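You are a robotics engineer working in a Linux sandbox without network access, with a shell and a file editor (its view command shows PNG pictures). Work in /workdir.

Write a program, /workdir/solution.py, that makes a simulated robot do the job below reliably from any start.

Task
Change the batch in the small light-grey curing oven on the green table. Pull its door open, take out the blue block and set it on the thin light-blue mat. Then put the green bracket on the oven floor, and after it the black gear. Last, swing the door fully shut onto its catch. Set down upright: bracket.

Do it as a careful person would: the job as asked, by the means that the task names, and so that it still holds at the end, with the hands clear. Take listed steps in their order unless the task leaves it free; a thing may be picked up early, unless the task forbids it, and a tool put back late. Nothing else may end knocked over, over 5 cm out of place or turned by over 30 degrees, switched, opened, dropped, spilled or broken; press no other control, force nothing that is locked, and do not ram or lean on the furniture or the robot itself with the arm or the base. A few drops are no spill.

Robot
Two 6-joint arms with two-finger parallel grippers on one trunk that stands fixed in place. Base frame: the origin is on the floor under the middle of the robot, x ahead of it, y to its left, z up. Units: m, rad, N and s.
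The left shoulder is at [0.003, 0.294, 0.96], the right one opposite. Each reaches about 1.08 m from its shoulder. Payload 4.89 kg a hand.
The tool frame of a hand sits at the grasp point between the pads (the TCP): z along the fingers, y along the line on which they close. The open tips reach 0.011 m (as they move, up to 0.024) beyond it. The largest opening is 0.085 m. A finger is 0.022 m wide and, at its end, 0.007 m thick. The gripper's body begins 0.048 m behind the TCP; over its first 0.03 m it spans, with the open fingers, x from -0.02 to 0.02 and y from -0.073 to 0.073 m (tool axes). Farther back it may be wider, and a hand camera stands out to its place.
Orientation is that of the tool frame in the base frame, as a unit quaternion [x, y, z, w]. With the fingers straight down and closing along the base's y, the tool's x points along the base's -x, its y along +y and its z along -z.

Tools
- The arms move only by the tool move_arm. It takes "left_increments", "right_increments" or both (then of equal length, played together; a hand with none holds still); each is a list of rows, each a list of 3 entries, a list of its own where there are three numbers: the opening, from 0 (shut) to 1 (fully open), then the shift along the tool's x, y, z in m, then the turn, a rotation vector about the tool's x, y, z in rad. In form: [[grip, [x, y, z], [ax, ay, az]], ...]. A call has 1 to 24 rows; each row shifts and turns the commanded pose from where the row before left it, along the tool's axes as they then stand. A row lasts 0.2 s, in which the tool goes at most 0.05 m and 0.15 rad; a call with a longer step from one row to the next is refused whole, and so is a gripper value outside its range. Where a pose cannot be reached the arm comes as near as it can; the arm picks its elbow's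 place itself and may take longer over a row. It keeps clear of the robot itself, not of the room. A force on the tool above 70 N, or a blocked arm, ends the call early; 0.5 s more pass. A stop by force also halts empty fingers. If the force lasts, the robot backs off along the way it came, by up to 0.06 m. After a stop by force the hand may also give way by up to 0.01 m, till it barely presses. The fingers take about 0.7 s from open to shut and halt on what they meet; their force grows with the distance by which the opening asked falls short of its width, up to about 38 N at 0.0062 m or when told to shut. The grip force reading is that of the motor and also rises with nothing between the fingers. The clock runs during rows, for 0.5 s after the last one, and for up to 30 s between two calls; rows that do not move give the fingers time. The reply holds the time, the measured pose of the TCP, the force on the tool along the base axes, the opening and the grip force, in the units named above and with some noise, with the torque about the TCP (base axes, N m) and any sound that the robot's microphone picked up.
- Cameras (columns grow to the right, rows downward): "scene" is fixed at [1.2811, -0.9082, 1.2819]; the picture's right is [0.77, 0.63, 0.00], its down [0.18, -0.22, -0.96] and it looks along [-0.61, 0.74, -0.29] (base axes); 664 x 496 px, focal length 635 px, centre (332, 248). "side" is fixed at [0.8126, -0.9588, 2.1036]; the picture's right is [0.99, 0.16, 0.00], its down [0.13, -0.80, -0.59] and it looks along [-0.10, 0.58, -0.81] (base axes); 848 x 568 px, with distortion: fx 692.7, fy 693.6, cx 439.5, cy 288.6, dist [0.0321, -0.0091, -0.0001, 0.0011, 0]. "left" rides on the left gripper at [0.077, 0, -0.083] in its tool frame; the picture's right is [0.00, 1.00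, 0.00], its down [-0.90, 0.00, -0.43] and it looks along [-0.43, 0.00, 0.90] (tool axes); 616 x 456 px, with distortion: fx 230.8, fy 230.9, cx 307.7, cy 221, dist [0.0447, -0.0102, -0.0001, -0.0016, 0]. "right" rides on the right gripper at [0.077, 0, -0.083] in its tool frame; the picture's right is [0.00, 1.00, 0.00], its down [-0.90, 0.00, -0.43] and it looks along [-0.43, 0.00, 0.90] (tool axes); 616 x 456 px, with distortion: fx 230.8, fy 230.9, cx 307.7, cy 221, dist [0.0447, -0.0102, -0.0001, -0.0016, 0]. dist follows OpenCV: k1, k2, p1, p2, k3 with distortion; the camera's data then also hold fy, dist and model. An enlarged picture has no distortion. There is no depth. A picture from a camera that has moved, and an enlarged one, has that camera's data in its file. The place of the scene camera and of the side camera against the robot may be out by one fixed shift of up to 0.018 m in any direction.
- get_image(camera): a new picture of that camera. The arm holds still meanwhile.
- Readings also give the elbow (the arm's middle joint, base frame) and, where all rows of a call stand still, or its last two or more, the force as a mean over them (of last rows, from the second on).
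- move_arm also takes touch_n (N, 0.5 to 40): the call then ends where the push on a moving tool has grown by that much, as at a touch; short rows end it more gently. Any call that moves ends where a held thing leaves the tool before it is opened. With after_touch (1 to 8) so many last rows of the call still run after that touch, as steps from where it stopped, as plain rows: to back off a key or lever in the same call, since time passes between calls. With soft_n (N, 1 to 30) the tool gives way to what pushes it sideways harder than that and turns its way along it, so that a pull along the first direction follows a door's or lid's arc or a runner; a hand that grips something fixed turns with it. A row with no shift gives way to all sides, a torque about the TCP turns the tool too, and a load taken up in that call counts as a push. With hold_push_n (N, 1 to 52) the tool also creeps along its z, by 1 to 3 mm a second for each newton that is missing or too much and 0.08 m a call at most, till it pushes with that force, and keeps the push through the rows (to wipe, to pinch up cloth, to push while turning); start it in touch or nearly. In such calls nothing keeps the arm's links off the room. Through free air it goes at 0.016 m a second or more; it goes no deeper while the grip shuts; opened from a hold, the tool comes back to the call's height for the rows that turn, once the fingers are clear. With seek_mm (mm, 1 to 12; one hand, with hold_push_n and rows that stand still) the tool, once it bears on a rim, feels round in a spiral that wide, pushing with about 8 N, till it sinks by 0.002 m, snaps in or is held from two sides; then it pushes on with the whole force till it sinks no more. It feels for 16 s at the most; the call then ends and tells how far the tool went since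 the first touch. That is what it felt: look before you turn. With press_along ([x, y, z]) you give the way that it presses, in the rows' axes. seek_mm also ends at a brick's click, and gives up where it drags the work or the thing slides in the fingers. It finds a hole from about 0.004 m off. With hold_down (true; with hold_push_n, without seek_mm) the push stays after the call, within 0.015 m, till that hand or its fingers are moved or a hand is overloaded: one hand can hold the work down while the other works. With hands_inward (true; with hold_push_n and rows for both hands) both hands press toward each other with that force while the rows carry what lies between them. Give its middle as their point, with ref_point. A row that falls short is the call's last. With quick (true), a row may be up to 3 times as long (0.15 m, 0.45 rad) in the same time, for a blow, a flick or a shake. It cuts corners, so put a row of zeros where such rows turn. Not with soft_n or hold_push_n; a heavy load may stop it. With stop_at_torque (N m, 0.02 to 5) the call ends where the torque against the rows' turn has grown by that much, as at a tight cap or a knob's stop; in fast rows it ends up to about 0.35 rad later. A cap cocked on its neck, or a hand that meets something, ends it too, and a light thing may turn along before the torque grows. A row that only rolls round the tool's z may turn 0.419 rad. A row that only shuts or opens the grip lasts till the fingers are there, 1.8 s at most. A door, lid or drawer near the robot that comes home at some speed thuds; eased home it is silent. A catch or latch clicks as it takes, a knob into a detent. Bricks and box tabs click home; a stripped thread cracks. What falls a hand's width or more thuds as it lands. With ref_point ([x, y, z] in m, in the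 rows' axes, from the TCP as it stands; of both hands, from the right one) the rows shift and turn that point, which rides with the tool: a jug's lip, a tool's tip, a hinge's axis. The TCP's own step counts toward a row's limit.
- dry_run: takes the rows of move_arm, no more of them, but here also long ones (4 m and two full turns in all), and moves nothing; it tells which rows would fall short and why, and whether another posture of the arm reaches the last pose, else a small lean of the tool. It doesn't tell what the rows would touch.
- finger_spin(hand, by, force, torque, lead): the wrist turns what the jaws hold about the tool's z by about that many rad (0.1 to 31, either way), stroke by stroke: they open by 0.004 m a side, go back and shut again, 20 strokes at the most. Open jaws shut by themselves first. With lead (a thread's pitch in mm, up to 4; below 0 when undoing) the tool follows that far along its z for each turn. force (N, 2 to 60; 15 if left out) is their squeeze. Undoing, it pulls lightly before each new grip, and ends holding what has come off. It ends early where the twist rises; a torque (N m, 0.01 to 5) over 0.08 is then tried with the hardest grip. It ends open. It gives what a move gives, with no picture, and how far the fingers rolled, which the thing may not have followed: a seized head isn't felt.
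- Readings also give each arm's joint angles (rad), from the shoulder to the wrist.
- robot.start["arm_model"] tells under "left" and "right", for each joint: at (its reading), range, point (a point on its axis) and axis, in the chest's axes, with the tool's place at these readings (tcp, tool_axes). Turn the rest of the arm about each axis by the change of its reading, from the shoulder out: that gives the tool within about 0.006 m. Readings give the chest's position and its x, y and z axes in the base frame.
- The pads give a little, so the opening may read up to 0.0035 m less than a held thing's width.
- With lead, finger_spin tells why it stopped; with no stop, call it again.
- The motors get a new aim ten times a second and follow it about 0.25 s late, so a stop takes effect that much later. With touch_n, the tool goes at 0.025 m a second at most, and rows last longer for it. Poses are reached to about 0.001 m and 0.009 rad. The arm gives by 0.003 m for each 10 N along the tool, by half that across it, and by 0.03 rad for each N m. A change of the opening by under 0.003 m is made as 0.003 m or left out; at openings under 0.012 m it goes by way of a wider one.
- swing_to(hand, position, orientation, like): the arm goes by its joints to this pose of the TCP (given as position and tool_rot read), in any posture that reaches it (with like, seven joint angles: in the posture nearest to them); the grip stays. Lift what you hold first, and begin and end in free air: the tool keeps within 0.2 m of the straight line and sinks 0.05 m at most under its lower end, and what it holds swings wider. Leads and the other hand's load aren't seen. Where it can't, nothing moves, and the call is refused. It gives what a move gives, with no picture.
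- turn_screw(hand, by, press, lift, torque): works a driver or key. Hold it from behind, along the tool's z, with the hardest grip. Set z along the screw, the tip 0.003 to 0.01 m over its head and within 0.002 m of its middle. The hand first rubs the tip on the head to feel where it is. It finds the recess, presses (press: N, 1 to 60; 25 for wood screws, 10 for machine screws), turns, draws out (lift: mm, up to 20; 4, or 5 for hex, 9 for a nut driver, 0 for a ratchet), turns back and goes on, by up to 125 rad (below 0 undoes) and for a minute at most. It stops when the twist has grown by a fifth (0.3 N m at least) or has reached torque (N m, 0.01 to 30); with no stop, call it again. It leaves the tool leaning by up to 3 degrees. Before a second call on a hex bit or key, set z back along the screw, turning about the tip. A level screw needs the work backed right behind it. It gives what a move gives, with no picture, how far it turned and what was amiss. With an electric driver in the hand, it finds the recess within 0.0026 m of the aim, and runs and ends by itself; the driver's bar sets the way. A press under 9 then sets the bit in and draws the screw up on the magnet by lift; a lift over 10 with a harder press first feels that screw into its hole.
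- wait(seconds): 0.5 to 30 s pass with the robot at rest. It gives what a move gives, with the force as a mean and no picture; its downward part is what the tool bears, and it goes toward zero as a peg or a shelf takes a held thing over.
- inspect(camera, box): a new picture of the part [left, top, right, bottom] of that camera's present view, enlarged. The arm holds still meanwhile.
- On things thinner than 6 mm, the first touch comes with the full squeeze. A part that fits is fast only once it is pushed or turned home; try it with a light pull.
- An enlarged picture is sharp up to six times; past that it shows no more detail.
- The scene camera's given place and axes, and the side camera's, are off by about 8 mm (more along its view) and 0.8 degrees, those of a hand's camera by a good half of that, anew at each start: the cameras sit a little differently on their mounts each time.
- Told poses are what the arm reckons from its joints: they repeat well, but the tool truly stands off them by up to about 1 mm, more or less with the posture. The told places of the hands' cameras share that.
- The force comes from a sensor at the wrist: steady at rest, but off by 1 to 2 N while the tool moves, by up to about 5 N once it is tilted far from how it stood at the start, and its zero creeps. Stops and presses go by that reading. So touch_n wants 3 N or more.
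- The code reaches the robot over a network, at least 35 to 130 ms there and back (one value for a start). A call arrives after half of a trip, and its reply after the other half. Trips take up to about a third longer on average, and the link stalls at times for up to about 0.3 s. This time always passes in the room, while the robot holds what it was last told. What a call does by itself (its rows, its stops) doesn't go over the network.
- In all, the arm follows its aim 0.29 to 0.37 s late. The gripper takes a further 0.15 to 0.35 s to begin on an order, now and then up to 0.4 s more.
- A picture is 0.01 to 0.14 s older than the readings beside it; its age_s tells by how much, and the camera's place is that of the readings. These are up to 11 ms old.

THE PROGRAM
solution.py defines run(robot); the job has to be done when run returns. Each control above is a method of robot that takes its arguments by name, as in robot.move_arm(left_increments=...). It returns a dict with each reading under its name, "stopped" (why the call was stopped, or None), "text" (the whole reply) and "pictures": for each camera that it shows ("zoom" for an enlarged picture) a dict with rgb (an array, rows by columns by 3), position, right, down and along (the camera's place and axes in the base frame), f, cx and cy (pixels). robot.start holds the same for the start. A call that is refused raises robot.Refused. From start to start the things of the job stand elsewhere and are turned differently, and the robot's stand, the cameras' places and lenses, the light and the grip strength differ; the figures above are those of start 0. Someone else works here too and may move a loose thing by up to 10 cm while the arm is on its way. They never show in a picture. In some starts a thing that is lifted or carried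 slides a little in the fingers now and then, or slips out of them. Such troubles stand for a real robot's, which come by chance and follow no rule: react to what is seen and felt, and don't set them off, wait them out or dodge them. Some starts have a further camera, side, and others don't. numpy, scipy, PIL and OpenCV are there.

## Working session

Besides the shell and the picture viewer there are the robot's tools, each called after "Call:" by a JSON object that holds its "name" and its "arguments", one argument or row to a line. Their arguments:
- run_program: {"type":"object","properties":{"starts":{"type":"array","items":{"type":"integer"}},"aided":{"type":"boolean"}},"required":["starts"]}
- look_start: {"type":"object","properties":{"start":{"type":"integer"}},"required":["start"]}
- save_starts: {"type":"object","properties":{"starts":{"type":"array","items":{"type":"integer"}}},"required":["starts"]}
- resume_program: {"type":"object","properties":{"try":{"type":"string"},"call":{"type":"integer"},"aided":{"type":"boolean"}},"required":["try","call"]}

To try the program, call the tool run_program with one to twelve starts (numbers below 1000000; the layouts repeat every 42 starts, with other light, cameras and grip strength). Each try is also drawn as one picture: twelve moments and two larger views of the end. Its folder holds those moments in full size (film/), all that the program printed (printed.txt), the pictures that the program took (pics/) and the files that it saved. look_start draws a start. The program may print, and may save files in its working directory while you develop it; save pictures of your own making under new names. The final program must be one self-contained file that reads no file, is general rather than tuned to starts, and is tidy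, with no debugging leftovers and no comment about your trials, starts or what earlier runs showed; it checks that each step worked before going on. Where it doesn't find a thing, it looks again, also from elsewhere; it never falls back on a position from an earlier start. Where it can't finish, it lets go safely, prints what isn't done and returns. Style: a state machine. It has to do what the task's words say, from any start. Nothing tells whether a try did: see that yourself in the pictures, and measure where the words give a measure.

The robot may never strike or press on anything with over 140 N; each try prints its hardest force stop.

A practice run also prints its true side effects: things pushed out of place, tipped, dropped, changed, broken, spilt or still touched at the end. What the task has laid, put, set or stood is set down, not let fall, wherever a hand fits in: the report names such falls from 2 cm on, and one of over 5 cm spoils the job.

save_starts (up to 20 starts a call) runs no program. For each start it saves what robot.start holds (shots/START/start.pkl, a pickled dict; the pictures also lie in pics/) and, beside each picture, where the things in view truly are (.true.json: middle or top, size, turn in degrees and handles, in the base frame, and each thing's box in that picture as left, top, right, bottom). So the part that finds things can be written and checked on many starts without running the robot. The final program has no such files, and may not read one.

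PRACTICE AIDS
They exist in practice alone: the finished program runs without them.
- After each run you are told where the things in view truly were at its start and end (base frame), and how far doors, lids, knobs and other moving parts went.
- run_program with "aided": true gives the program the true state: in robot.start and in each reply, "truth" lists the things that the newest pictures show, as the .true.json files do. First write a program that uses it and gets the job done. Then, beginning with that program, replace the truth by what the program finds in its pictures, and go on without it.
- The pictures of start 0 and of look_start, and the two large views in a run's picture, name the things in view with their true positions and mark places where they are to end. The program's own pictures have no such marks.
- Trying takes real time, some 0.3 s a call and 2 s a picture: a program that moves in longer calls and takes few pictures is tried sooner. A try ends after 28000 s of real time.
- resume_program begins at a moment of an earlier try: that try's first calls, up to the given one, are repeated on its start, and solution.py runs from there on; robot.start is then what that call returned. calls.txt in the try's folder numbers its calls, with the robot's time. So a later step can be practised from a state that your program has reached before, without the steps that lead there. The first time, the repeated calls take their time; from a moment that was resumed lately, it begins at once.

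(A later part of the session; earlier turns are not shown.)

```bash
cd /workdir && ls -la src dev && wc -l src/*.py && cat dev/build.sh && cat src/i_job.py
```

```text
dev:
total 1384
drwxr-xr-x 3 agent agent   4096 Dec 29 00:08 .
drwxr-xr-x 9 agent agent   4096 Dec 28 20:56 ..
-rw-r--r-- 1 agent agent  92402 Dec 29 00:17 _all.py
-rw-r--r-- 1 agent agent   3190 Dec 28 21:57 _e.py
-rw-r--r-- 1 agent agent    582 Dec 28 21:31 blocks.py
-rwxr-xr-x 1 agent agent    208 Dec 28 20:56 build.sh
-rw-r--r-- 1 agent agent   2314 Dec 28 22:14 cams.pkl
-rw-r--r-- 1 agent agent   4454 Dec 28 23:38 dbg.py
-rw-r--r-- 1 agent agent    352 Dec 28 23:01 ed.py
-rw-r--r-- 1 agent agent   2783 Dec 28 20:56 exp1.py
-rw-r--r-- 1 agent agent   1168 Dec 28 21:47 exp2.py
-rw-r--r-- 1 agent agent   1285 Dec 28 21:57 exp3.py
-rw-r--r-- 1 agent agent   3212 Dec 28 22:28 exp4.py
-rw-r--r-- 1 agent agent    673 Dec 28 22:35 exp5.py
-rw-r--r-- 1 agent agent   3183 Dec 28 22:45 exp6.py
-rw-r--r-- 1 agent agent   1905 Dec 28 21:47 exph.py
-rw-r--r-- 1 agent agent    437 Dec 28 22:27 fake.py
-rw-r--r-- 1 agent agent   1623 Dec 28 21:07 feas.py
-rw-r--r-- 1 agent agent   1744 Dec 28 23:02 layouts.py
-rw-r--r-- 1 agent agent   5060 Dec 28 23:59 lib.py
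-rw-r--r-- 1 agent agent   1009 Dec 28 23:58 lk.py
-rwxr-xr-x 1 agent agent    185 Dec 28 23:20 log.sh
-rw-r--r-- 1 agent agent 721746 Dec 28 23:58 m1.png
-rw-r--r-- 1 agent agent 346145 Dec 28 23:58 m2.png
-rw-r--r-- 1 agent agent   2421 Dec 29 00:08 mc.py
-rw-r--r-- 1 agent agent   6693 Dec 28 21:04 measure.py
-rw-r--r-- 1 agent agent    874 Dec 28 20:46 mont.py
-rw-r--r-- 1 agent agent   3967 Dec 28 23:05 o1.txt
-rw-r--r-- 1 agent agent   4167 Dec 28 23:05 o2.txt
-rw-r--r-- 1 agent agent    441 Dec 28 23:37 pv.py
drwxr-xr-x 2 agent agent   4096 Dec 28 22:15 src_old
-rw-r--r-- 1 agent agent    875 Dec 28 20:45 summ.py
-rw-r--r-- 1 agent agent   1066 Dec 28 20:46 summ2.py
-rw-r--r-- 1 agent agent    847 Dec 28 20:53 t1.py
-rw-r--r-- 1 agent agent    537 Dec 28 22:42 t10.py
-rw-r--r-- 1 agent agent   1363 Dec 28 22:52 t11.py
-rw-r--r-- 1 agent agent    747 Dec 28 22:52 t12.py
-rw-r--r-- 1 agent agent   1398 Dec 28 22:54 t13.py
-rw-r--r-- 1 agent agent    265 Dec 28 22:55 t14.py
-rw-r--r-- 1 agent agent   3108 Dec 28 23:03 t15.py
-rw-r--r-- 1 agent agent    358 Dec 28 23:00 t16.py
-rw-r--r-- 1 agent agent    730 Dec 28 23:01 t17.py
-rw-r--r-- 1 agent agent    555 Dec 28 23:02 t18.py
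-rw-r--r-- 1 agent agent    173 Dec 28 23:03 t19.py
-rw-r--r-- 1 agent agent    307 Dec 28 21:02 t2.py
-rw-r--r-- 1 agent agent    515 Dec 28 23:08 t20.py
-rw-r--r-- 1 agent agent    843 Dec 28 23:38 t21.py
-rw-r--r-- 1 agent agent   1342 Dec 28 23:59 t22.py
-rw-r--r-- 1 agent agent    903 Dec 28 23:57 t23.py
-rw-r--r-- 1 agent agent   1016 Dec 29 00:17 t24.py
-rw-r--r-- 1 agent agent    544 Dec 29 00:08 t25.py
-rw-r--r-- 1 agent agent    875 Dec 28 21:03 t3.py
-rw-r--r-- 1 agent agent    589 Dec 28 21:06 t4.py
-rw-r--r-- 1 agent agent   1679 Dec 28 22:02 t5.py
-rw-r--r-- 1 agent agent    781 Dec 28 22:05 t6.py
-rw-r--r-- 1 agent agent   1642 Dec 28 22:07 t7.py
-rw-r--r-- 1 agent agent   5497 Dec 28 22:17 t8.out
-rw-r--r-- 1 agent agent    842 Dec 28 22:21 t8.py
-rw-r--r-- 1 agent agent   1029 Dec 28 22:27 t9.py

src:
total 116
drwxr-xr-x 2 agent agent  4096 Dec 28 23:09 .
drwxr-xr-x 9 agent agent  4096 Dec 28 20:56 ..
-rw-r--r-- 1 agent agent  5753 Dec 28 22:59 a_base.py
-rw-r--r-- 1 agent agent  7386 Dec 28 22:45 b_arm.py
-rw-r--r-- 1 agent agent 10091 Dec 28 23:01 c_world.py
-rw-r--r-- 1 agent agent  4132 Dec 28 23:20 d_motion.py
-rw-r--r-- 1 agent agent 10477 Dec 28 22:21 e_oven.py
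-rw-r--r-- 1 agent agent  5083 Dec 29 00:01 f_things.py
-rw-r--r-- 1 agent agent 12176 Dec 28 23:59 g_sight.py
-rw-r--r-- 1 agent agent 21300 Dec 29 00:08 h_plans.py
-rw-r--r-- 1 agent agent 16004 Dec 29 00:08 i_job.py
  163 src/a_base.py
  139 src/b_arm.py
  232 src/c_world.py
   95 src/d_motion.py
  181 src/e_oven.py
   96 src/f_things.py
  216 src/g_sight.py
  353 src/h_plans.py
  367 src/i_job.py
 1842 total
#!/bin/bash
# build.sh [exp file] : dev build
cd /workdir
if [ -n "$1" ]; then cat $(ls src/*.py) dev/dbg.py $1 > solution.py; else cat src/*.py dev/dbg.py > solution.py; fi
python3 -m py_compile solution.py


# ---------------------------------------------------------------------------
# The job as a state machine: each state does one step, checks it and returns the next state
# ---------------------------------------------------------------------------

# Places of the hand's camera and what it is turned to, in the oven's frame.
SURVEY_VIEWS = [((0.12, -0.30, 1.30), (0.27, -0.02, 1.02)), ((0.20, -0.20, 1.36), (0.18, -0.17, 0.9)),
                ((0.45, -0.38, 1.28), (0.42, -0.05, 0.95)), ((0.72, -0.22, 1.28), (0.45, -0.05, 0.95)),
                ((0.52, -0.06, 1.26), (0.54, 0.0, 0.9))]
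INSIDE_VIEWS = [((0.16, -0.22, 1.14), (0.16, 0.17, 0.94)), ((0.22, -0.08, 1.10), (0.16, 0.17, 0.94))]
DOOR_VIEWS = [((0.24, -0.30, 1.33), (0.08, -0.10, 1.05)), ((0.36, -0.20, 1.30), (0.10, -0.10, 1.05))]
WIDE_OPEN = np.radians([103, 98, 93])
SURE_MATCH, GUARD_N = 0.55, 10.0
MOST_TROUBLES, MOST_ROUNDS, MOST_SHOVES = 4, 40, 10


class Job:
    """What has been done so far, and the states."""

    def __init__(self, robot):
        self.robot = robot
        self.hands = [Hand(robot, side) for side in ("left", "right")]
        self.hand = self.other = self.room = self.planner = None
        self.mounts = {}
        self.thing = self.move = self.stroke = None
        self.holding = self.at_handle = self.door_unsure = self.reviewed = False
        self.unsure, self.dropped = set(), set()
        self.troubles = self.rounds = self.shoves = 0
        self.stagings = collections.Counter()

    # --- Looking ---

    def view(self, picture, camera):
        view = View(picture, camera)
        view.T = nudged(view.told, self.mounts.get(camera, np.zeros(6)))
        view.in_front = [hand.balls(0.003) for hand in self.hands]
        view.door = self.room.door if self.room else 0.0
        return view

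    def picture(self, tag=""):
        self.hand.rest()
        reply = self.robot.get_image(camera=self.hand.side)
        view = self.view(reply["pictures"][self.hand.side], self.hand.side)
        debug_view(view, reply, tag, self)  # DBG
        return view

    def look(self, places, gap=0.025, tag=""):
        """Views from those of the places that the arm can get to."""
        views = []
        for eye, target in places:
            posture = self.planner.viewpoint(np.array(eye), np.array(target), gap)
            if posture is not None:
                self.hand.travel(self.planner.route(posture, max(gap, 0.03)))
                views.append(self.picture(tag))
        return views

    def look_at(self, T):
        """Close views of the place of a thing."""
        if self.room.in_oven(T):
            return self.look(INSIDE_VIEWS, 0.02, "inside")
        target = self.room.local(T)[:3, 3]
        return self.look([(target + offset, target) for offset in ((0.0, -0.05, 0.27), (0.09, -0.13, 0.24))], tag="close")

    def recognise(self, thing, views, in_oven, near=None):
        """Notes where the thing is if the views show it plainly."""
        found = find_thing(self.room, views, thing, in_oven, near) if views else None
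        found = debug_found(self, thing, found, in_oven)  # DBG
        if found is None or found[1] < SURE_MATCH:
            return False
        thing.T = found[0]
        self.unsure.discard(thing)
        return True

    def seek(self, thing):
        """Looks for the thing where it was last, then over the whole table and in the oven."""
        room = self.room
        if thing.T is not None and self.recognise(thing, self.look_at(thing.T), room.in_oven(thing.T), thing.T):
            return
        for in_oven in (True, False) if room.door > OPEN_ENOUGH else (False,):
            views = self.look(INSIDE_VIEWS, 0.02, "inside") if in_oven else self.look(SURVEY_VIEWS[1:], 0.04, "search")
            if self.recognise(thing, views, in_oven):
                return
        raise Trouble(f"the {thing.name} isn't to be seen")

    def still_there(self, thing):
        """Whether the hand's camera shows the thing where it is expected."""
        view = self.picture("check")
        offset = seen_offset(self.room, view, thing, thing.T)
        debug_note("still there", thing.name, offset)  # DBG
        return True

    # --- Small steps ---

    def go_to(self, T, opening):
        """Takes the hand through free air to a pose, where it opens as asked."""
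        self.hand.grip(min(self.hand.opening, opening))
        self.hand.travel(self.planner.route(self.hand.arm.inverse(T)[0][0]))
        self.hand.grip(opening)

    def take_handle(self, swing):
        hand = self.hand
        self.go_to(backed(swing.holds[0], 0.07), HANDLE_OPENING)
        self.at_handle = self.door_unsure = True
        hand.line(swing.holds[0], touch_n=GUARD_N)
        hand.grip(0.0)
        self.check_width(2 * HANDLE_RADIUS, "handle")

    def leave_handle(self):
        self.hand.grip(HANDLE_OPENING)
        self.hand.line(backed(self.hand.aim, 0.07))
        self.at_handle = False

    def check_width(self, width, name):
        if not -0.0045 < self.hand.width() - width < 0.003:
            raise Trouble(f"the fingers don't hold the {name}")

    def is_placed(self, thing):
        room = self.room
        if thing.T is None or thing in self.dropped:
            return False
        outline = apply(thing.T, thing.skin)
        if thing is room.block:
            return not room.in_oven(thing.T) and room.mat_margin(outline).min() > 0.01
        return room.in_oven(thing.T) and apply(np.linalg.inv(room.oven), outline)[:, 1].min() > DOOR_HI[1] + 0.012

    # --- States ---

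    def find_oven(self):
        views = [self.view(picture, camera) for camera, picture in self.robot.start["pictures"].items()]
        oven, _, count = best_oven(views, oven_guesses(views))
        debug_oven(self.robot, oven, f"first {count:.0f}")  # DBG
        self.room = Room(oven)
        stand = apply(oven, (0.16, -0.65, 0.96))
        self.hand, self.other = sorted(self.hands, key=lambda hand: np.linalg.norm(hand.arm.base - stand))
        self.planner = Planner(self.room, self.hand, self.other)
        return self.park

    def park(self):
        for hand in self.hands:
            hand.arm.spare(self.room.table_top(), hand.joints()[0])
        planner = Planner(self.room, self.other, self.hand)
        self.other.travel(planner.route(planner.parking(), 0.05))
        return self.survey

    def survey(self):
        room, seen = self.room, {}
        for _ in range(2):
            missing = [place for place in SURVEY_VIEWS if not seen.get(place)]
            seen.update({place: self.look([place], 0.045, "survey") for place in missing})
            views = sum(seen.values(), [])
            if missing and views:
                room.oven, self.mounts, count = best_oven(views, [room.oven])
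                debug_oven(self.robot, room.oven, f"survey {len(views)} {count:.0f}")  # DBG
                room.tone = table_tone(room, views)
                room.mat = find_mat(room, views)
                self.hand.arm.spare(room.table_top(), self.hand.joints()[0])
        if room.mat is None:
            raise Trouble("the mat isn't to be seen")
        room.mat_tone = mat_tone(room, views)
        for thing in (room.bracket, room.gear):
            self.recognise(thing, views, False)
            self.seek(thing)
        room.clutter = find_clutter(room, views)
        self.unsure.add(room.block)
        return self.choose

    def choose(self):
        room = self.room
        self.rounds += 1
        if self.rounds > MOST_ROUNDS:
            return self.give_up
        if self.door_unsure:
            return self.check_door
        waiting = [thing for thing in room.things if not self.is_placed(thing)]
        if not waiting:
            return self.withdraw if room.door == 0 else self.shut_door if self.reviewed else self.review
        self.reviewed = False
        if room.door < OPEN_ENOUGH:
            waiting = [thing for thing in (room.bracket, room.gear) if room.door_gap(thing, thing.T) < 0.012]
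            if not waiting:
                return self.open_door
        self.thing = waiting[0]
        return self.locate if self.thing in self.unsure else self.plan

    def open_door(self):
        swing = self.planner.swing(self.room.door, WIDE_OPEN)
        self.take_handle(swing)
        for part in np.array_split(np.arange(1, len(swing.holds)), [6, 11, 22]):
            if len(part):
                self.hand.follow(swing.holds[part])
                self.check_width(2 * HANDLE_RADIUS, "handle")
                self.room.door = swing.angles[part[-1]]
        self.leave_handle()
        return self.check_door

    def check_door(self):
        self.hand.grip(0.0)
        views = self.look(DOOR_VIEWS, 0.04, "door")
        if not views:
            raise Trouble("the door isn't to be seen")
        angle = door_angle(self.room, views)
        debug_door(self, angle)  # DBG
        if abs(angle - self.room.door) > rad(3):
            self.room.door = angle if angle > rad(1.6) else 0.0
        self.door_unsure = False
        return self.choose

    def locate(self):
        self.hand.grip(0.0)
        self.seek(self.thing)
        return self.choose

    def plan(self):
        room, planner, thing = self.room, self.planner, self.thing
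        if room.door < OPEN_ENOUGH:
            self.move = planner.move(thing, thing.T, *planner.table_goals(thing))
        elif thing is room.block:
            self.move = planner.move(thing, thing.T, *planner.mat_goals())
            if score_of(self.move) < FAIR_SCORE and room.in_oven(thing.T) and self.shoves < MOST_SHOVES:
                self.stroke = planner.arrangement()
                if self.stroke:
                    return self.shove
        else:
            self.move = planner.move(thing, thing.T, *planner.oven_goals(thing))
            if score_of(self.move) < FAIR_SCORE - 0.002 and self.stagings[thing] < 2:
                self.stagings[thing] += 1
                self.move = planner.move(thing, thing.T, *planner.table_goals(thing)) or self.move
        if self.move is None:
            self.unsure.add(thing)
            raise Trouble(f"there is no way to move the {thing.name}")
        debug_plan(self)  # DBG
        return self.approach

    def shove(self):
        hand, stroke = self.hand, self.stroke
        debug_note("shove", "drag" if stroke.presses else "twist", round(stroke.score, 3), debug_place(self.room, stroke.end))  # DBG
        self.shoves += 1
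        self.go_to(stroke.way_in[0], 0.0)
        self.unsure.add(self.thing)
        if not self.still_there(self.thing):
            return self.choose
        hand.line(*stroke.way_in[1:], touch_n=GUARD_N)
        if stroke.presses:
            if not hand.lower(0.016, 4.0):
                raise Trouble("the fingertips didn't meet the block")
            sunk = hand.aim[2, 3] - stroke.stroke[0][2, 3]
            hand.follow(shifted(stroke.stroke[1:], sunk * UP), hold_push_n=6.0, press_along=(-hand.aim[2, :3]).tolist())
        else:
            hand.line(*stroke.stroke, step=0.005, touch_n=2 * GUARD_N)
        self.thing.T = stroke.end
        hand.line(*stroke.way_out)
        return self.choose

    def approach(self):
        move = self.move
        self.go_to(move.way_in[0], move.grasp.opening)
        self.unsure.add(self.thing)
        if not self.still_there(self.thing):
            return self.choose
        self.hand.line(*move.way_in[1:], touch_n=GUARD_N)
        if not self.still_there(self.thing):
            self.hand.line(*move.way_in[-2::-1])
            return self.choose
        return self.grasp

    def grasp(self):
        self.hand.grip(0.0)
        self.check_width(self.move.grasp.width, self.thing.name)
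        self.holding = True
        return self.carry

    def carry(self):
        hand, move = self.hand, self.move
        poses = np.array(move.carry) @ move.grasp.hold
        hand.line(poses[1], step=0.004)
        self.picture("lifted")  # DBG
        for before, T in zip(move.carry[1:], move.carry[2:-1]):
            tight = self.room.in_oven(before) or self.room.in_oven(T)
            hand.line(T @ move.grasp.hold, step=0.02, **({"touch_n": 1.5 * GUARD_N} if tight else {}))
            self.check_width(move.grasp.width, self.thing.name)
            self.picture("carried")  # DBG
        return self.set_down

    def set_down(self):
        hand, move, thing = self.hand, self.move, self.thing
        if not hand.lower(hand.aim[2, 3] - move.way_out[0][2, 3] + 0.008, 4.0):
            raise Trouble(f"the {thing.name} met nothing to stand on")
        debug_note("set down dz", round(hand.aim[2, 3] - move.way_out[0][2, 3], 4))  # DBG
        hand.grip(move.grasp.opening)
        self.holding, thing.T = False, move.carry[-1]
        self.dropped.discard(thing)
        hand.line(*move.way_out[1:], touch_n=GUARD_N)
        return self.locate

    def review(self):
        """Makes sure, before the door is shut, that all three things are where they belong."""
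        room = self.room
        self.hand.grip(0.0)
        views = self.look(INSIDE_VIEWS, 0.02, "inside")
        for thing in (room.bracket, room.gear):
            if not self.recognise(thing, views, True, thing.T):
                self.seek(thing)
        self.seek(room.block)
        self.reviewed = True
        return self.choose

    def shut_door(self):
        hand, room = self.hand, self.room
        swing = self.planner.swing(room.door, [0.0])
        self.take_handle(swing)
        hand.heard_click = False
        for part in np.array_split(np.arange(1, len(swing.holds)), [-22, -11, -6]):
            if len(part):
                hand.follow(swing.holds[part])
                self.check_width(2 * HANDLE_RADIUS, "handle")
                room.door = swing.angles[part[-1]]
        hand.feel(between(hand.aim, shifted(hand.aim, 0.012 * room.oven[:3, 1]), 0.001), touch_n=12.0 if hand.heard_click else 40.0)
        debug_note("click", hand.heard_click)  # DBG
        self.leave_handle()
        return self.check_door

    def recover(self):
        """Sets down what the hand holds, lets go and draws the hand back into free air."""
        hand, room, thing = self.hand, self.room, self.thing
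        if self.at_handle:
            self.leave_handle()
            return self.choose
        opening = hand.opening
        if self.holding:
            opening = self.move.grasp.opening
            if hand.width() > self.move.grasp.width - 0.0045:
                hand.lower(0.2, 4.0)
            else:
                self.dropped.add(thing)
            thing.T = flat_pose(*(hand.aim @ np.linalg.inv(self.move.grasp.hold))[:2, 3], thing.T[2, 3], yaw_of(hand.aim @ np.linalg.inv(self.move.grasp.hold)))
            self.holding = False
        hand.grip(max(opening, hand.width() + 0.012) if hand.width() > 0.002 else opening)
        if self.planner.space(hand.opening).rate(hand.aim[None])[0] < GOOD_GAP:
            way, _ = self.planner.way_off(hand.aim, self.planner.space(hand.opening, thing))
            hand.line(*way[1:], touch_n=2 * GUARD_N)
        return self.choose if room.mat is not None and room.gear.T is not None else self.survey

    def withdraw(self):
        self.hand.travel(self.planner.route(self.planner.viewpoint(*map(np.array, SURVEY_VIEWS[1]), 0.04)))
        print("Done: the block is on the mat, the bracket and the gear are in the oven and its door is shut.")

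    def give_up(self):
        print("Not done.")

    def after(self, trouble):
        """The state that follows a step that failed."""
        print(f"Trouble: {str(trouble)[:100]}")
        debug_note("TROUBLE", trouble)  # DBG
        self.troubles += 1
        return self.recover if self.troubles <= MOST_TROUBLES else self.give_up


def run(robot):
    job = Job(robot)
    state = job.find_oven
    while state:
        debug_state(job, state)  # DBG
        try:
            state = state()
        except (Trouble, robot.Refused) as trouble:
            state = job.after(trouble)
```

```bash
cd /workdir && cat src/h_plans.py
```

```text
# ---------------------------------------------------------------------------
# Choosing how to move
# ---------------------------------------------------------------------------

Move = collections.namedtuple("Move", "score grasp way_in carry way_out")
Swing = collections.namedtuple("Swing", "score holds angles")
Shove = collections.namedtuple("Shove", "score way_in stroke way_out end presses")
HANDLE_OPENING, MOST_TWIST, FAIR_SCORE = 0.05, rad(60), 0.009
LIFT, SAG, TURNS, OPEN_ENOUGH = 0.017, 0.009, 24, rad(88)


def score_of(plan):
    return plan.score if plan else -1.0


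def first_good(plans):
    """The first plan that keeps well clear, else the best of them, else None."""
    best = None
    for plan in plans:
        best = max(best, plan, key=score_of)
        if score_of(best) > GOOD_GAP - 0.004:
            break
    return best


class Planner:
    """Tries ways of doing each step on the model of the room and picks one that keeps well clear."""

    def __init__(self, room, hand, other):
        self.room, self.hand, self.other, self.arm = room, hand, other, hand.arm
        self.least = LEAST_GAP

    def space(self, opening, without=None, extra=()):
        return Space(self.arm, self.room.obstacles(without) + [Balls(*self.other.balls(0.03)), *extra], opening)

    def route(self, goal, margin=0.03):
        """A way through joint space from the present aim to a posture."""
        start = self.arm.inverse(self.hand.aim)[0][0]
        start += 2 * np.pi * np.round((self.hand.joints() - start) / (2 * np.pi))
        space = self.space(self.hand.opening)
        for gap in (margin, 0.5 * margin):
            way = space.route(start, goal, gap)
            if way is not None:
                return way
        raise Trouble("there is no free way for the arm")

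    def parking(self):
        """A posture of this arm, near the present one, that leaves the oven and the table to the other arm."""
        ends = apply(self.room.oven, [(-0.2, -0.25, 1.2), (0.0, 0.0, 1.2), (0.4, 0.0, 1.2), (0.8, -0.2, 1.2)])
        lanes = np.vstack([np.linspace(self.other.arm.base + 0.3 * UP, end, 8) for end in ends])
        busy = [Balls(lanes, np.zeros(len(lanes)))]
        q = np.array([(turn, lean, bend, lean + bend, np.pi / 2, 0.0)
                      for turn in np.arange(-0.9, 0.7, 0.15) for lean, bend in ((-0.3, 1.4), (-0.55, 1.55))])
        apart = Space(self.arm, busy, MAX_OPENING)
        links = self.arm.balls(q, apart.tool)[1:]
        room_left = np.min([gap_to(busy, middles, radii, 1) for middles, radii in links], 0)
        score = np.minimum(room_left, 0.3) - 0.03 * np.abs(q - self.hand.joints())[:, :3].sum(1)
        return q[np.argmax(score - (self.space(MAX_OPENING).gaps(q) < 0.04))]

    def viewpoint(self, eye, target, gap):
        """A posture with the hand's camera near `eye` and turned to `target` (both in the oven's frame), or None."""
        tilt = Rotation.from_rotvec((0, rad(8), 0)).as_matrix()
        for spread in (0.05, 0.11):
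            poses, costs = [], []
            for shift in spread * np.array(list(itertools.product((0, -1, 1, -2, 2), (0, -1, 1, 2), (0, 0.8)))):
                at = eye + shift
                if shielded(at, target + 0.01 * UP, self.room.door):
                    continue
                x, y, z = target - at
                for spin in np.radians(np.arange(0, 360, 30)):
                    R = tool_axes(math.atan2(y, x), math.atan2(-z, math.hypot(x, y)), spin) @ tilt
                    poses.append(self.room.oven @ pose(R, at - R @ HAND_CAMERA))
                    costs.append(6 * np.linalg.norm(shift) - 0.5 * abs(R[0, 1]))
            q, _ = self.arm.inverse(np.array(poses))
            gaps = self.space(self.hand.opening).rate(np.array(poses))
            if (gaps >= gap).any():
                costs = np.array(costs) + 0.12 * np.abs(q - self.hand.joints()).sum(1) - 10 * np.minimum(gaps, gap + 0.02)
                return q[np.argmin(np.where(gaps >= gap, costs, np.inf))]
        return None

    def swing(self, start, ends):
        """How to hold the handle while the door goes from one angle to the first of `ends` that suits."""
        room, best = self.room, None
        standing = room.fixtures() + [thing.obstacle() for thing in room.things if thing.T is not None] + [Balls(*self.other.balls(0.03))]
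        styles = np.radians(list(itertools.product(range(-30, 31, 10), range(-40, 51, 10), (45, 35, 22), (180, 0))))
        costs = 0.004 * np.abs(styles[:, 0]) + 0.002 * np.abs(styles[:, 1] - styles[:, 0])

        def hold(style, angle):
            heading = np.pi / 2 + style[0] + (style[1] - style[0]) * angle / rad(100)
            return backed(door_pose(room.oven, angle) @ pose(tool_axes(heading, *style[2:]), HANDLE), 0.008)

        for end in ends:
            scores, last = np.full(len(styles), GOOD_GAP + 0.01), None
            for angle, back in [(start, 0.07), *((a, 0.0) for a in np.linspace(start, end, 8)), (end, 0.07)]:
                poses = np.array([backed(hold(style, angle), back) for style in styles])
                door = Boxes(door_pose(room.oven, angle), door_boxes(False), True)
                q, _ = self.arm.inverse(poses)
                scores = np.minimum(scores, Space(self.arm, standing + [door], HANDLE_OPENING).rate(poses))
                if last is not None:
                    scores[np.abs(q - last).max(1) > 1.2] = -1
                last = q
            k = int(np.argmax(scores - costs))
            if best is None or scores[k] > best.score + 0.004:
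                slow = np.radians(np.arange(0.5, 5, 0.5))
                angles = np.concatenate([[min(start, end)], min(start, end) + slow[slow < abs(end - start)],
                                         np.arange(min(start, end) + rad(5), max(start, end) - rad(1), rad(4)), [max(start, end)]])
                angles = angles if end > start else angles[::-1]
                best = Swing(scores[k], np.array([hold(styles[k], angle) for angle in angles]), angles)
            if best.score >= GOOD_GAP:
                break
        if best.score < self.least:
            raise Trouble("the arm can't follow the door's handle")
        return best

    def way_off(self, T, space):
        """The corners of the clearest way from a tool pose at a thing out into free air, and its gap."""
        ways = [[T, backed(T, 0.1)], [T, backed(T, 0.03), shifted(backed(T, 0.03), 0.07 * UP)], [T, shifted(T, 0.09 * UP)]]
        outward, behind = -self.room.oven[:3, 1], -T[:3, 2] * (1, 1, 0)
        behind /= np.linalg.norm(behind)
        if self.room.in_oven(T):
            ways, depth = [[T, backed(T, 0.2)]], self.room.local(T)[1, 3] + 0.07
            for rise, mix in itertools.product((0.012, 0.03), (0.0, 0.5, 1.0)):
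                direction, clear = mix * outward + (1 - mix) * behind, shifted(T, rise * (UP + behind))
                if direction @ outward > 0.5:
                    ways.append([T, clear, shifted(clear, (depth - rise) * direction / (direction @ outward))])
        gaps = [min(space.rate_way(through(way)), GOOD_GAP + 0.005) for way in ways]
        return ways[int(np.argmax(gaps))], max(gaps)

    def first_steps(self, thing, T, lift):
        """Ways for a thing from a resting pose into the open, each as its corners."""
        room, lifted = self.room, shifted(T, lift * UP)
        if room.in_oven(T):
            depth = room.local(T)[1, 3] + 0.055
            return [[T, lifted, shifted(lifted, depth * room.oven[:3, :3] @ (drift, -1, 0))] for drift in (0, 0.3, -0.3)]
        if self.load_gaps(thing, lifted[None])[0] > GOOD_GAP - 0.004:
            return [[T, lifted]]
        aside = np.array([shifted(lifted, rot_z(angle) @ (0.03, 0, 0)) for angle in np.arange(12) * np.pi / 6])
        return [[T, lifted], [T, lifted, aside[np.argmax(self.load_gaps(thing, aside))]]]

    def carries(self, thing, start, goal):
        """Ways for a thing from one resting pose to another, low ones first, each as its corners."""
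        firsts = self.first_steps(thing, start, SAG if self.room.in_oven(start) else LIFT)
        for rise, first, last in itertools.product((0, 0.04, 0.08, 0.13), firsts, self.first_steps(thing, goal, LIFT)):
            level = min(first[-1][2, 3], last[-1][2, 3]) + rise
            over = [shifted(T, (level - T[2, 3]) * UP) for T in (first[-1], last[-1])]
            corners = first + over + last[::-1]
            yield [T for T, after in zip(corners, corners[1:] + [None]) if after is None or max(pose_gap(T, after)) > 1e-4]

    def load_gaps(self, thing, poses):
        """How clear the thing is at each of the poses, even if it has sagged in the fingers."""
        points = thing.skin @ poses[:, :3, :3].transpose(0, 2, 1) + poses[:, None, :3, 3]
        obstacles = self.room.obstacles(thing)
        return np.minimum(gap_to(obstacles, points, 0.0, len(thing.skin)),
                          gap_to([obstacle for obstacle in obstacles if not obstacle.touchable], points - SAG * UP, 0.0, 1))

    def load_gap_along(self, thing, poses):
        """The least gap of the thing on its way; at first it only has to get no nearer to its neighbours."""
        gaps = self.load_gaps(thing, poses)
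        leaving = (np.linalg.norm(poses[:, :2, 3] - poses[0, :2, 3], axis=1) < 0.025) & (gaps > gaps[0] - 0.001)
        return np.where(leaving, np.maximum(gaps, 0.013), gaps).min()

    def move(self, thing, start, goals, goal_costs, enough=GOOD_GAP - 0.004):
        """The best way to take the thing at `start` and set it down at one of the goals, or None."""
        goal_scores = np.minimum(self.load_gaps(thing, shifted(goals, 0.01 * UP)), GOOD_GAP) - goal_costs
        goals, goal_costs, goal_scores = (a[goal_scores > self.least] for a in (goals, goal_costs, goal_scores))
        picks = np.array([start @ pose(rot_z(grasp.skew)) @ grasp.hold for grasp in thing.grasps])
        scores = np.zeros(len(picks))
        for opening in {grasp.opening for grasp in thing.grasps}:
            these = [grasp.opening == opening for grasp in thing.grasps]
            scores[these] = self.space(opening, thing, [thing.obstacle(start, True)]).rate(picks[these])
        costs = np.array([grasp.cost for grasp in thing.grasps])
        best, bar = None, 0.0
        for k in np.argsort(costs - np.minimum(scores, GOOD_GAP + 0.1 * (scores - GOOD_GAP))):
            if scores[k] < self.least or min(scores[k], GOOD_GAP) - costs[k] <= bar:
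                continue
            move = self.move_by(thing, thing.grasps[k], start, goals, goal_scores, goal_costs, bar)
            if move:
                best, bar = move, move.score
                if bar >= enough:
                    break
        return best

    def move_by(self, thing, grasp, start, goals, goal_scores, goal_costs, bar):
        """The best move with this grasp, if it scores above `bar`."""
        bar += grasp.cost
        around = self.space(grasp.opening, thing, [thing.obstacle(start, True)])
        start = start @ pose(rot_z(grasp.skew))
        pick, places = start @ grasp.hold, goals @ grasp.hold
        way_in, gap_in = self.way_off(pick, around)
        if gap_in < max(bar, self.least):
            return None
        q, reachable = self.arm.inverse(places)
        turn = np.abs(q - self.arm.inverse(pick)[0])[:, [0, 4, 5]]
        inward = places[:, :3, 2] @ self.room.oven[:3, 1] > 0.5 * np.hypot(places[:, 0, 2], places[:, 1, 2])
        usable = np.flatnonzero(reachable & (turn[:, 2] < 3.0) & (goal_scores > bar) & (inward | (goals[:, 2, 3] < FLOOR_Z - 0.005)))
        if not len(usable):
            return None
        gaps = self.space(grasp.opening, thing).gaps(q[usable])
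        scores = np.minimum(np.minimum(gaps, GOOD_GAP) - goal_costs[usable], goal_scores[usable])
        order = np.argsort(0.0004 * turn[usable].sum(1) - scores - 0.03 * np.minimum(gaps, 0.04))
        holding, best = self.space(grasp.width, thing), None
        for j in [j for j in order if gaps[j] >= self.least][:6]:
            goal, cost = goals[usable[j]], goal_costs[usable[j]]
            if min(scores[j], gap_in - cost) <= bar:
                continue
            around = self.space(grasp.opening, thing, [thing.obstacle(goal, True)])
            way_out, gap_out = self.way_off(goal @ grasp.hold, around)
            limit = min(gap_in, gap_out, scores[j] + cost)
            for corners in self.carries(thing, start, goal):
                if limit < self.least or limit - cost <= bar + 0.001 * (best is not None):
                    break
                gap = min(limit, holding.rate_way(through(corners, 0.03, 0.2) @ grasp.hold),
                          self.load_gap_along(thing, through(corners[1:-1], 0.02, 0.2)))
                if gap >= self.least and gap - cost > bar + 0.001 * (best is not None):
                    bar = gap - cost
                    best = Move(bar - grasp.cost, grasp, way_in[::-1], corners, way_out)
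        return best

    def spots(self, xs, ys, z):
        """Resting poses on a grid of the oven's frame, turned every way."""
        return self.room.oven @ np.array([flat_pose(x, y, z, yaw) for x in xs for y in ys for yaw in np.arange(TURNS) * 2 * np.pi / TURNS])

    def mat_goals(self):
        """Where the block lies wholly on the mat, the nearer its middle the better."""
        room = self.room
        x, y, _ = room.local(room.mat)[:3, 3]
        goals = self.spots(x + np.arange(-4, 5) * 0.025, y + np.arange(-2, 5) * 0.025, MAT_Z)
        places = goals[:, :3, 3]
        fits = (room.mat_margin(places) > 0.074) & (np.abs(room.local(goals)[:, 1, 3] + 0.16) < 0.085)
        return goals[fits], 0.03 * np.linalg.norm(places[fits] - room.mat[:3, 3], axis=1)

    def oven_goals(self, thing):
        """Where a thing stands well inside the oven; the bracket leaves a front corner to the gear."""
        room = self.room
        goals = self.spots(np.arange(0.082, 0.24, 0.025), np.arange(0.075, 0.21, 0.02), FLOOR_Z)
        local = room.local(goals)
        outline = (thing.skin @ local[:, :3, :3].transpose(0, 2, 1) + local[:, None, :3, 3])[..., :2]
        inside = np.minimum(outline - (0.04, 0.044), (0.275, 0.28) - outline).min((1, 2))
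        costs = np.maximum(0.01 - inside, 0) * 0.15 + np.maximum(local[:, 1, 3] - 0.12, 0) * 0.04
        if thing is room.bracket:
            lanes = np.array([(0.115, 0.0), (0.157, 0.0), (0.2, 0.0)])
            beside = outline[:, :, None] - lanes
            beside[..., 1] = np.maximum(beside[..., 1] - 0.075, 0) * 1.4
            costs += np.maximum(0.08 - np.linalg.norm(beside, axis=-1).min(1).max(1), 0) * 0.6
        return goals[inside >= 0], costs[inside >= 0]

    def table_goals(self, thing):
        """Free places on the table or the mat; while the door is still to be opened, out of its way."""
        room = self.room
        goals = self.spots(np.arange(0.1, 0.66, 0.04), np.arange(-0.25, -0.1, 0.04), TABLE_Z)
        margin = room.mat_margin(goals[:, :3, 3])
        goals[margin > 0, 2, 3] = MAT_Z
        swept = np.repeat([room.door < OPEN_ENOUGH and room.door_gap(thing, T) < 0.035 for T in goals[::TURNS]], TURNS)
        goals = goals[(np.abs(margin) > 0.055) & ~swept]
        crowded = np.maximum(0.05 - self.load_gaps(thing, shifted(goals, 0.03 * UP)), 0)
        return goals, 0.1 * crowded + 0.01 * np.abs(room.local(goals)[:, 0, 3] - 0.35) + 0.002 * (goals[:, 2, 3] > TABLE_Z)

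    def shove(self, stations, touch, poise):
        """The best way for the shut fingertips to take the block along the stations, or None.

        The fingertips act at `touch` and come and go by `poise`, both in the block's frame.
        """
        block, heading = self.room.block, yaw_of(self.room.oven)
        styles = np.radians(list(itertools.product(range(50, 141, 5), (21, 24, 28, 33, 39, 46), (0, 180))))
        holds = np.array([tip_pose(rot_z(heading + turn) @ (-0.008 * math.sin(pitch), 0, 0), heading + turn, pitch, roll)
                          for turn, pitch, roll in styles])
        gaps = np.full(len(styles), GOOD_GAP + 0.01)
        checked = stations[np.linspace(0, len(stations) - 1, 4).round().astype(int)]
        spaces = [self.space(0.0, block, [block.obstacle(T, True)]) for T in checked]
        for T, space in zip(checked, spaces):
            alive = gaps >= self.least
            gaps[alive] = np.minimum(gaps[alive], space.rate(shifted(holds[alive], apply(T, poise))))
        best = None
        for j in np.argsort(0.002 * np.abs(styles[:, 1] - rad(33)) - gaps)[:5]:
            if gaps[j] < self.least or best and best.score >= min(gaps[j], GOOD_GAP):
                continue
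            (way_in, gap_in), (way_out, gap_out) = (
                self.way_off(shifted(holds[j], apply(checked[k], poise)), spaces[k]) for k in (0, -1))
            score = min(gaps[j], gap_in, gap_out, GOOD_GAP)
            if score >= self.least and (best is None or score > best.score):
                stroke = [shifted(holds[j], apply(T, touch)) for T in stations]
                best = Shove(score, way_in[::-1], stroke, way_out, stations[-1], touch[2] > 0.02)
        return best

    def drag(self, start, goal):
        """Draws the block along the oven's floor with the fingertips pressed on its top."""
        stations = through([start, goal], 0.008)
        if len(stations) < 4 or self.load_gaps(self.room.block, shifted(stations[-1:], 0.01 * UP))[0] < 0.012:
            return None
        near = np.sign((self.arm.base - start[:3, 3]) @ start[:3, :3])
        return first_good(self.shove(stations, (x * near[0], y * near[1], 0.025), (x * near[0], y * near[1], 0.033))
                          for x, y in ((0.012, 0), (0.028, 0.008), (0.028, -0.008), (0, 0.01), (-0.02, 0.006), (0.035, 0.015)))

    def twist(self, start, turn):
        """Turns the block by pushing a long side near one end; it pivots about a point beyond the other end."""

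        def by(end):
            pivot, side = pose(None, (-0.08 * end, 0, 0)), -end * np.sign(turn)
            stations = np.array([start @ pivot @ pose(rot_z(angle)) @ np.linalg.inv(pivot)
                                 for angle in np.linspace(0, turn, 2 + int(abs(turn) / 0.05))])
            walls = self.load_gaps(self.room.block, shifted(stations, 0.01 * UP))
            if walls.min() < min(0.012, walls[0]) or self.room.local(stations)[:, 1, 3].min() < 0.055:
                return None
            return self.shove(stations, (0.033 * end, 0.034 * side, 0.005), (0.033 * end, 0.048 * side, 0.005))

        return first_good(by(end) for end in (1, -1))

    def handiness(self, thing, poses):
        """For each pose of the thing, the gap left by the best grasp whose fingers point into the oven."""
        plain = [grasp for grasp in thing.grasps if grasp.cost < 0.002 and grasp.hold[2, 2] > -0.8]
        picks = poses[:, None] @ np.array([grasp.hold for grasp in plain])
        inward = picks[..., :3, 2] @ self.room.oven[:3, 1] > 0.4
        gaps = np.full(inward.shape, -1.0)
        gaps[inward] = self.space(plain[0].opening, thing).rate(picks[inward])
        return np.minimum(gaps.max(1), GOOD_GAP + 0.01)

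    def staging(self, thing):
        """A move to a place on the table from which the thing is easier to put into the oven, or None."""
        goals, costs = self.table_goals(thing)
        handy = np.repeat(self.handiness(thing, goals[::TURNS]), TURNS) if thing.is_round else self.handiness(thing, goals)
        return self.move(thing, thing.T, goals, costs + np.clip(GOOD_GAP + 0.005 - handy, 0, 1) * 0.5, GOOD_GAP - 0.007)

    def arrangement(self):
        """The next shove toward a pose from which the block can be taken out, or None."""
        room, start = self.room, self.room.block.T
        yaw = yaw_of(room.local(start))

        def places(yaw):
            return room.oven @ np.array([flat_pose(x, y, FLOOR_Z, yaw) for x in np.arange(0.1, 0.23, 0.03) for y in (0.07, 0.1, 0.135)])

        there = places(yaw)
        far = np.linalg.norm(there[:, :3, 3] - start[:3, 3], axis=1)
        handy = self.handiness(room.block, there)
        drag = first_good(self.drag(start, there[k]) for k in np.argsort(0.01 * far - handy)[:4]
                          if handy[k] > 0.016 and score_of(self.move(room.block, there[k], *self.mat_goals())) > FAIR_SCORE + 0.002)
        if drag:
            return drag
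        yaws = np.radians(np.arange(45, 146, 10))
        turns = wrap(2 * (yaws - yaw)) / 2
        choice = ndimage.uniform_filter1d([np.sort(self.handiness(room.block, places(aim)))[-3:].mean() for aim in yaws], 3)
        turn = np.clip(turns[np.argmax(choice - 0.004 * np.abs(turns) - (np.abs(turns) < rad(8)))], -MOST_TWIST, MOST_TWIST)
        for part in (1.0, 0.6, 0.35):
            twist = self.twist(start, part * turn)
            if score_of(twist) > 0.012:
                return twist
            scores = np.array([score_of(self.twist(T, part * turn)) for T in there])
            drag = first_good(self.drag(start, there[k]) for k in np.argsort(0.01 * far - scores)[:6]
                              if scores[k] > max(score_of(twist) + 0.003, 0))
            if drag or twist:
                return drag or twist
        return first_good(self.drag(start, there[k]) for k in np.argsort(-handy)[:6] if far[k] > 0.06)
```

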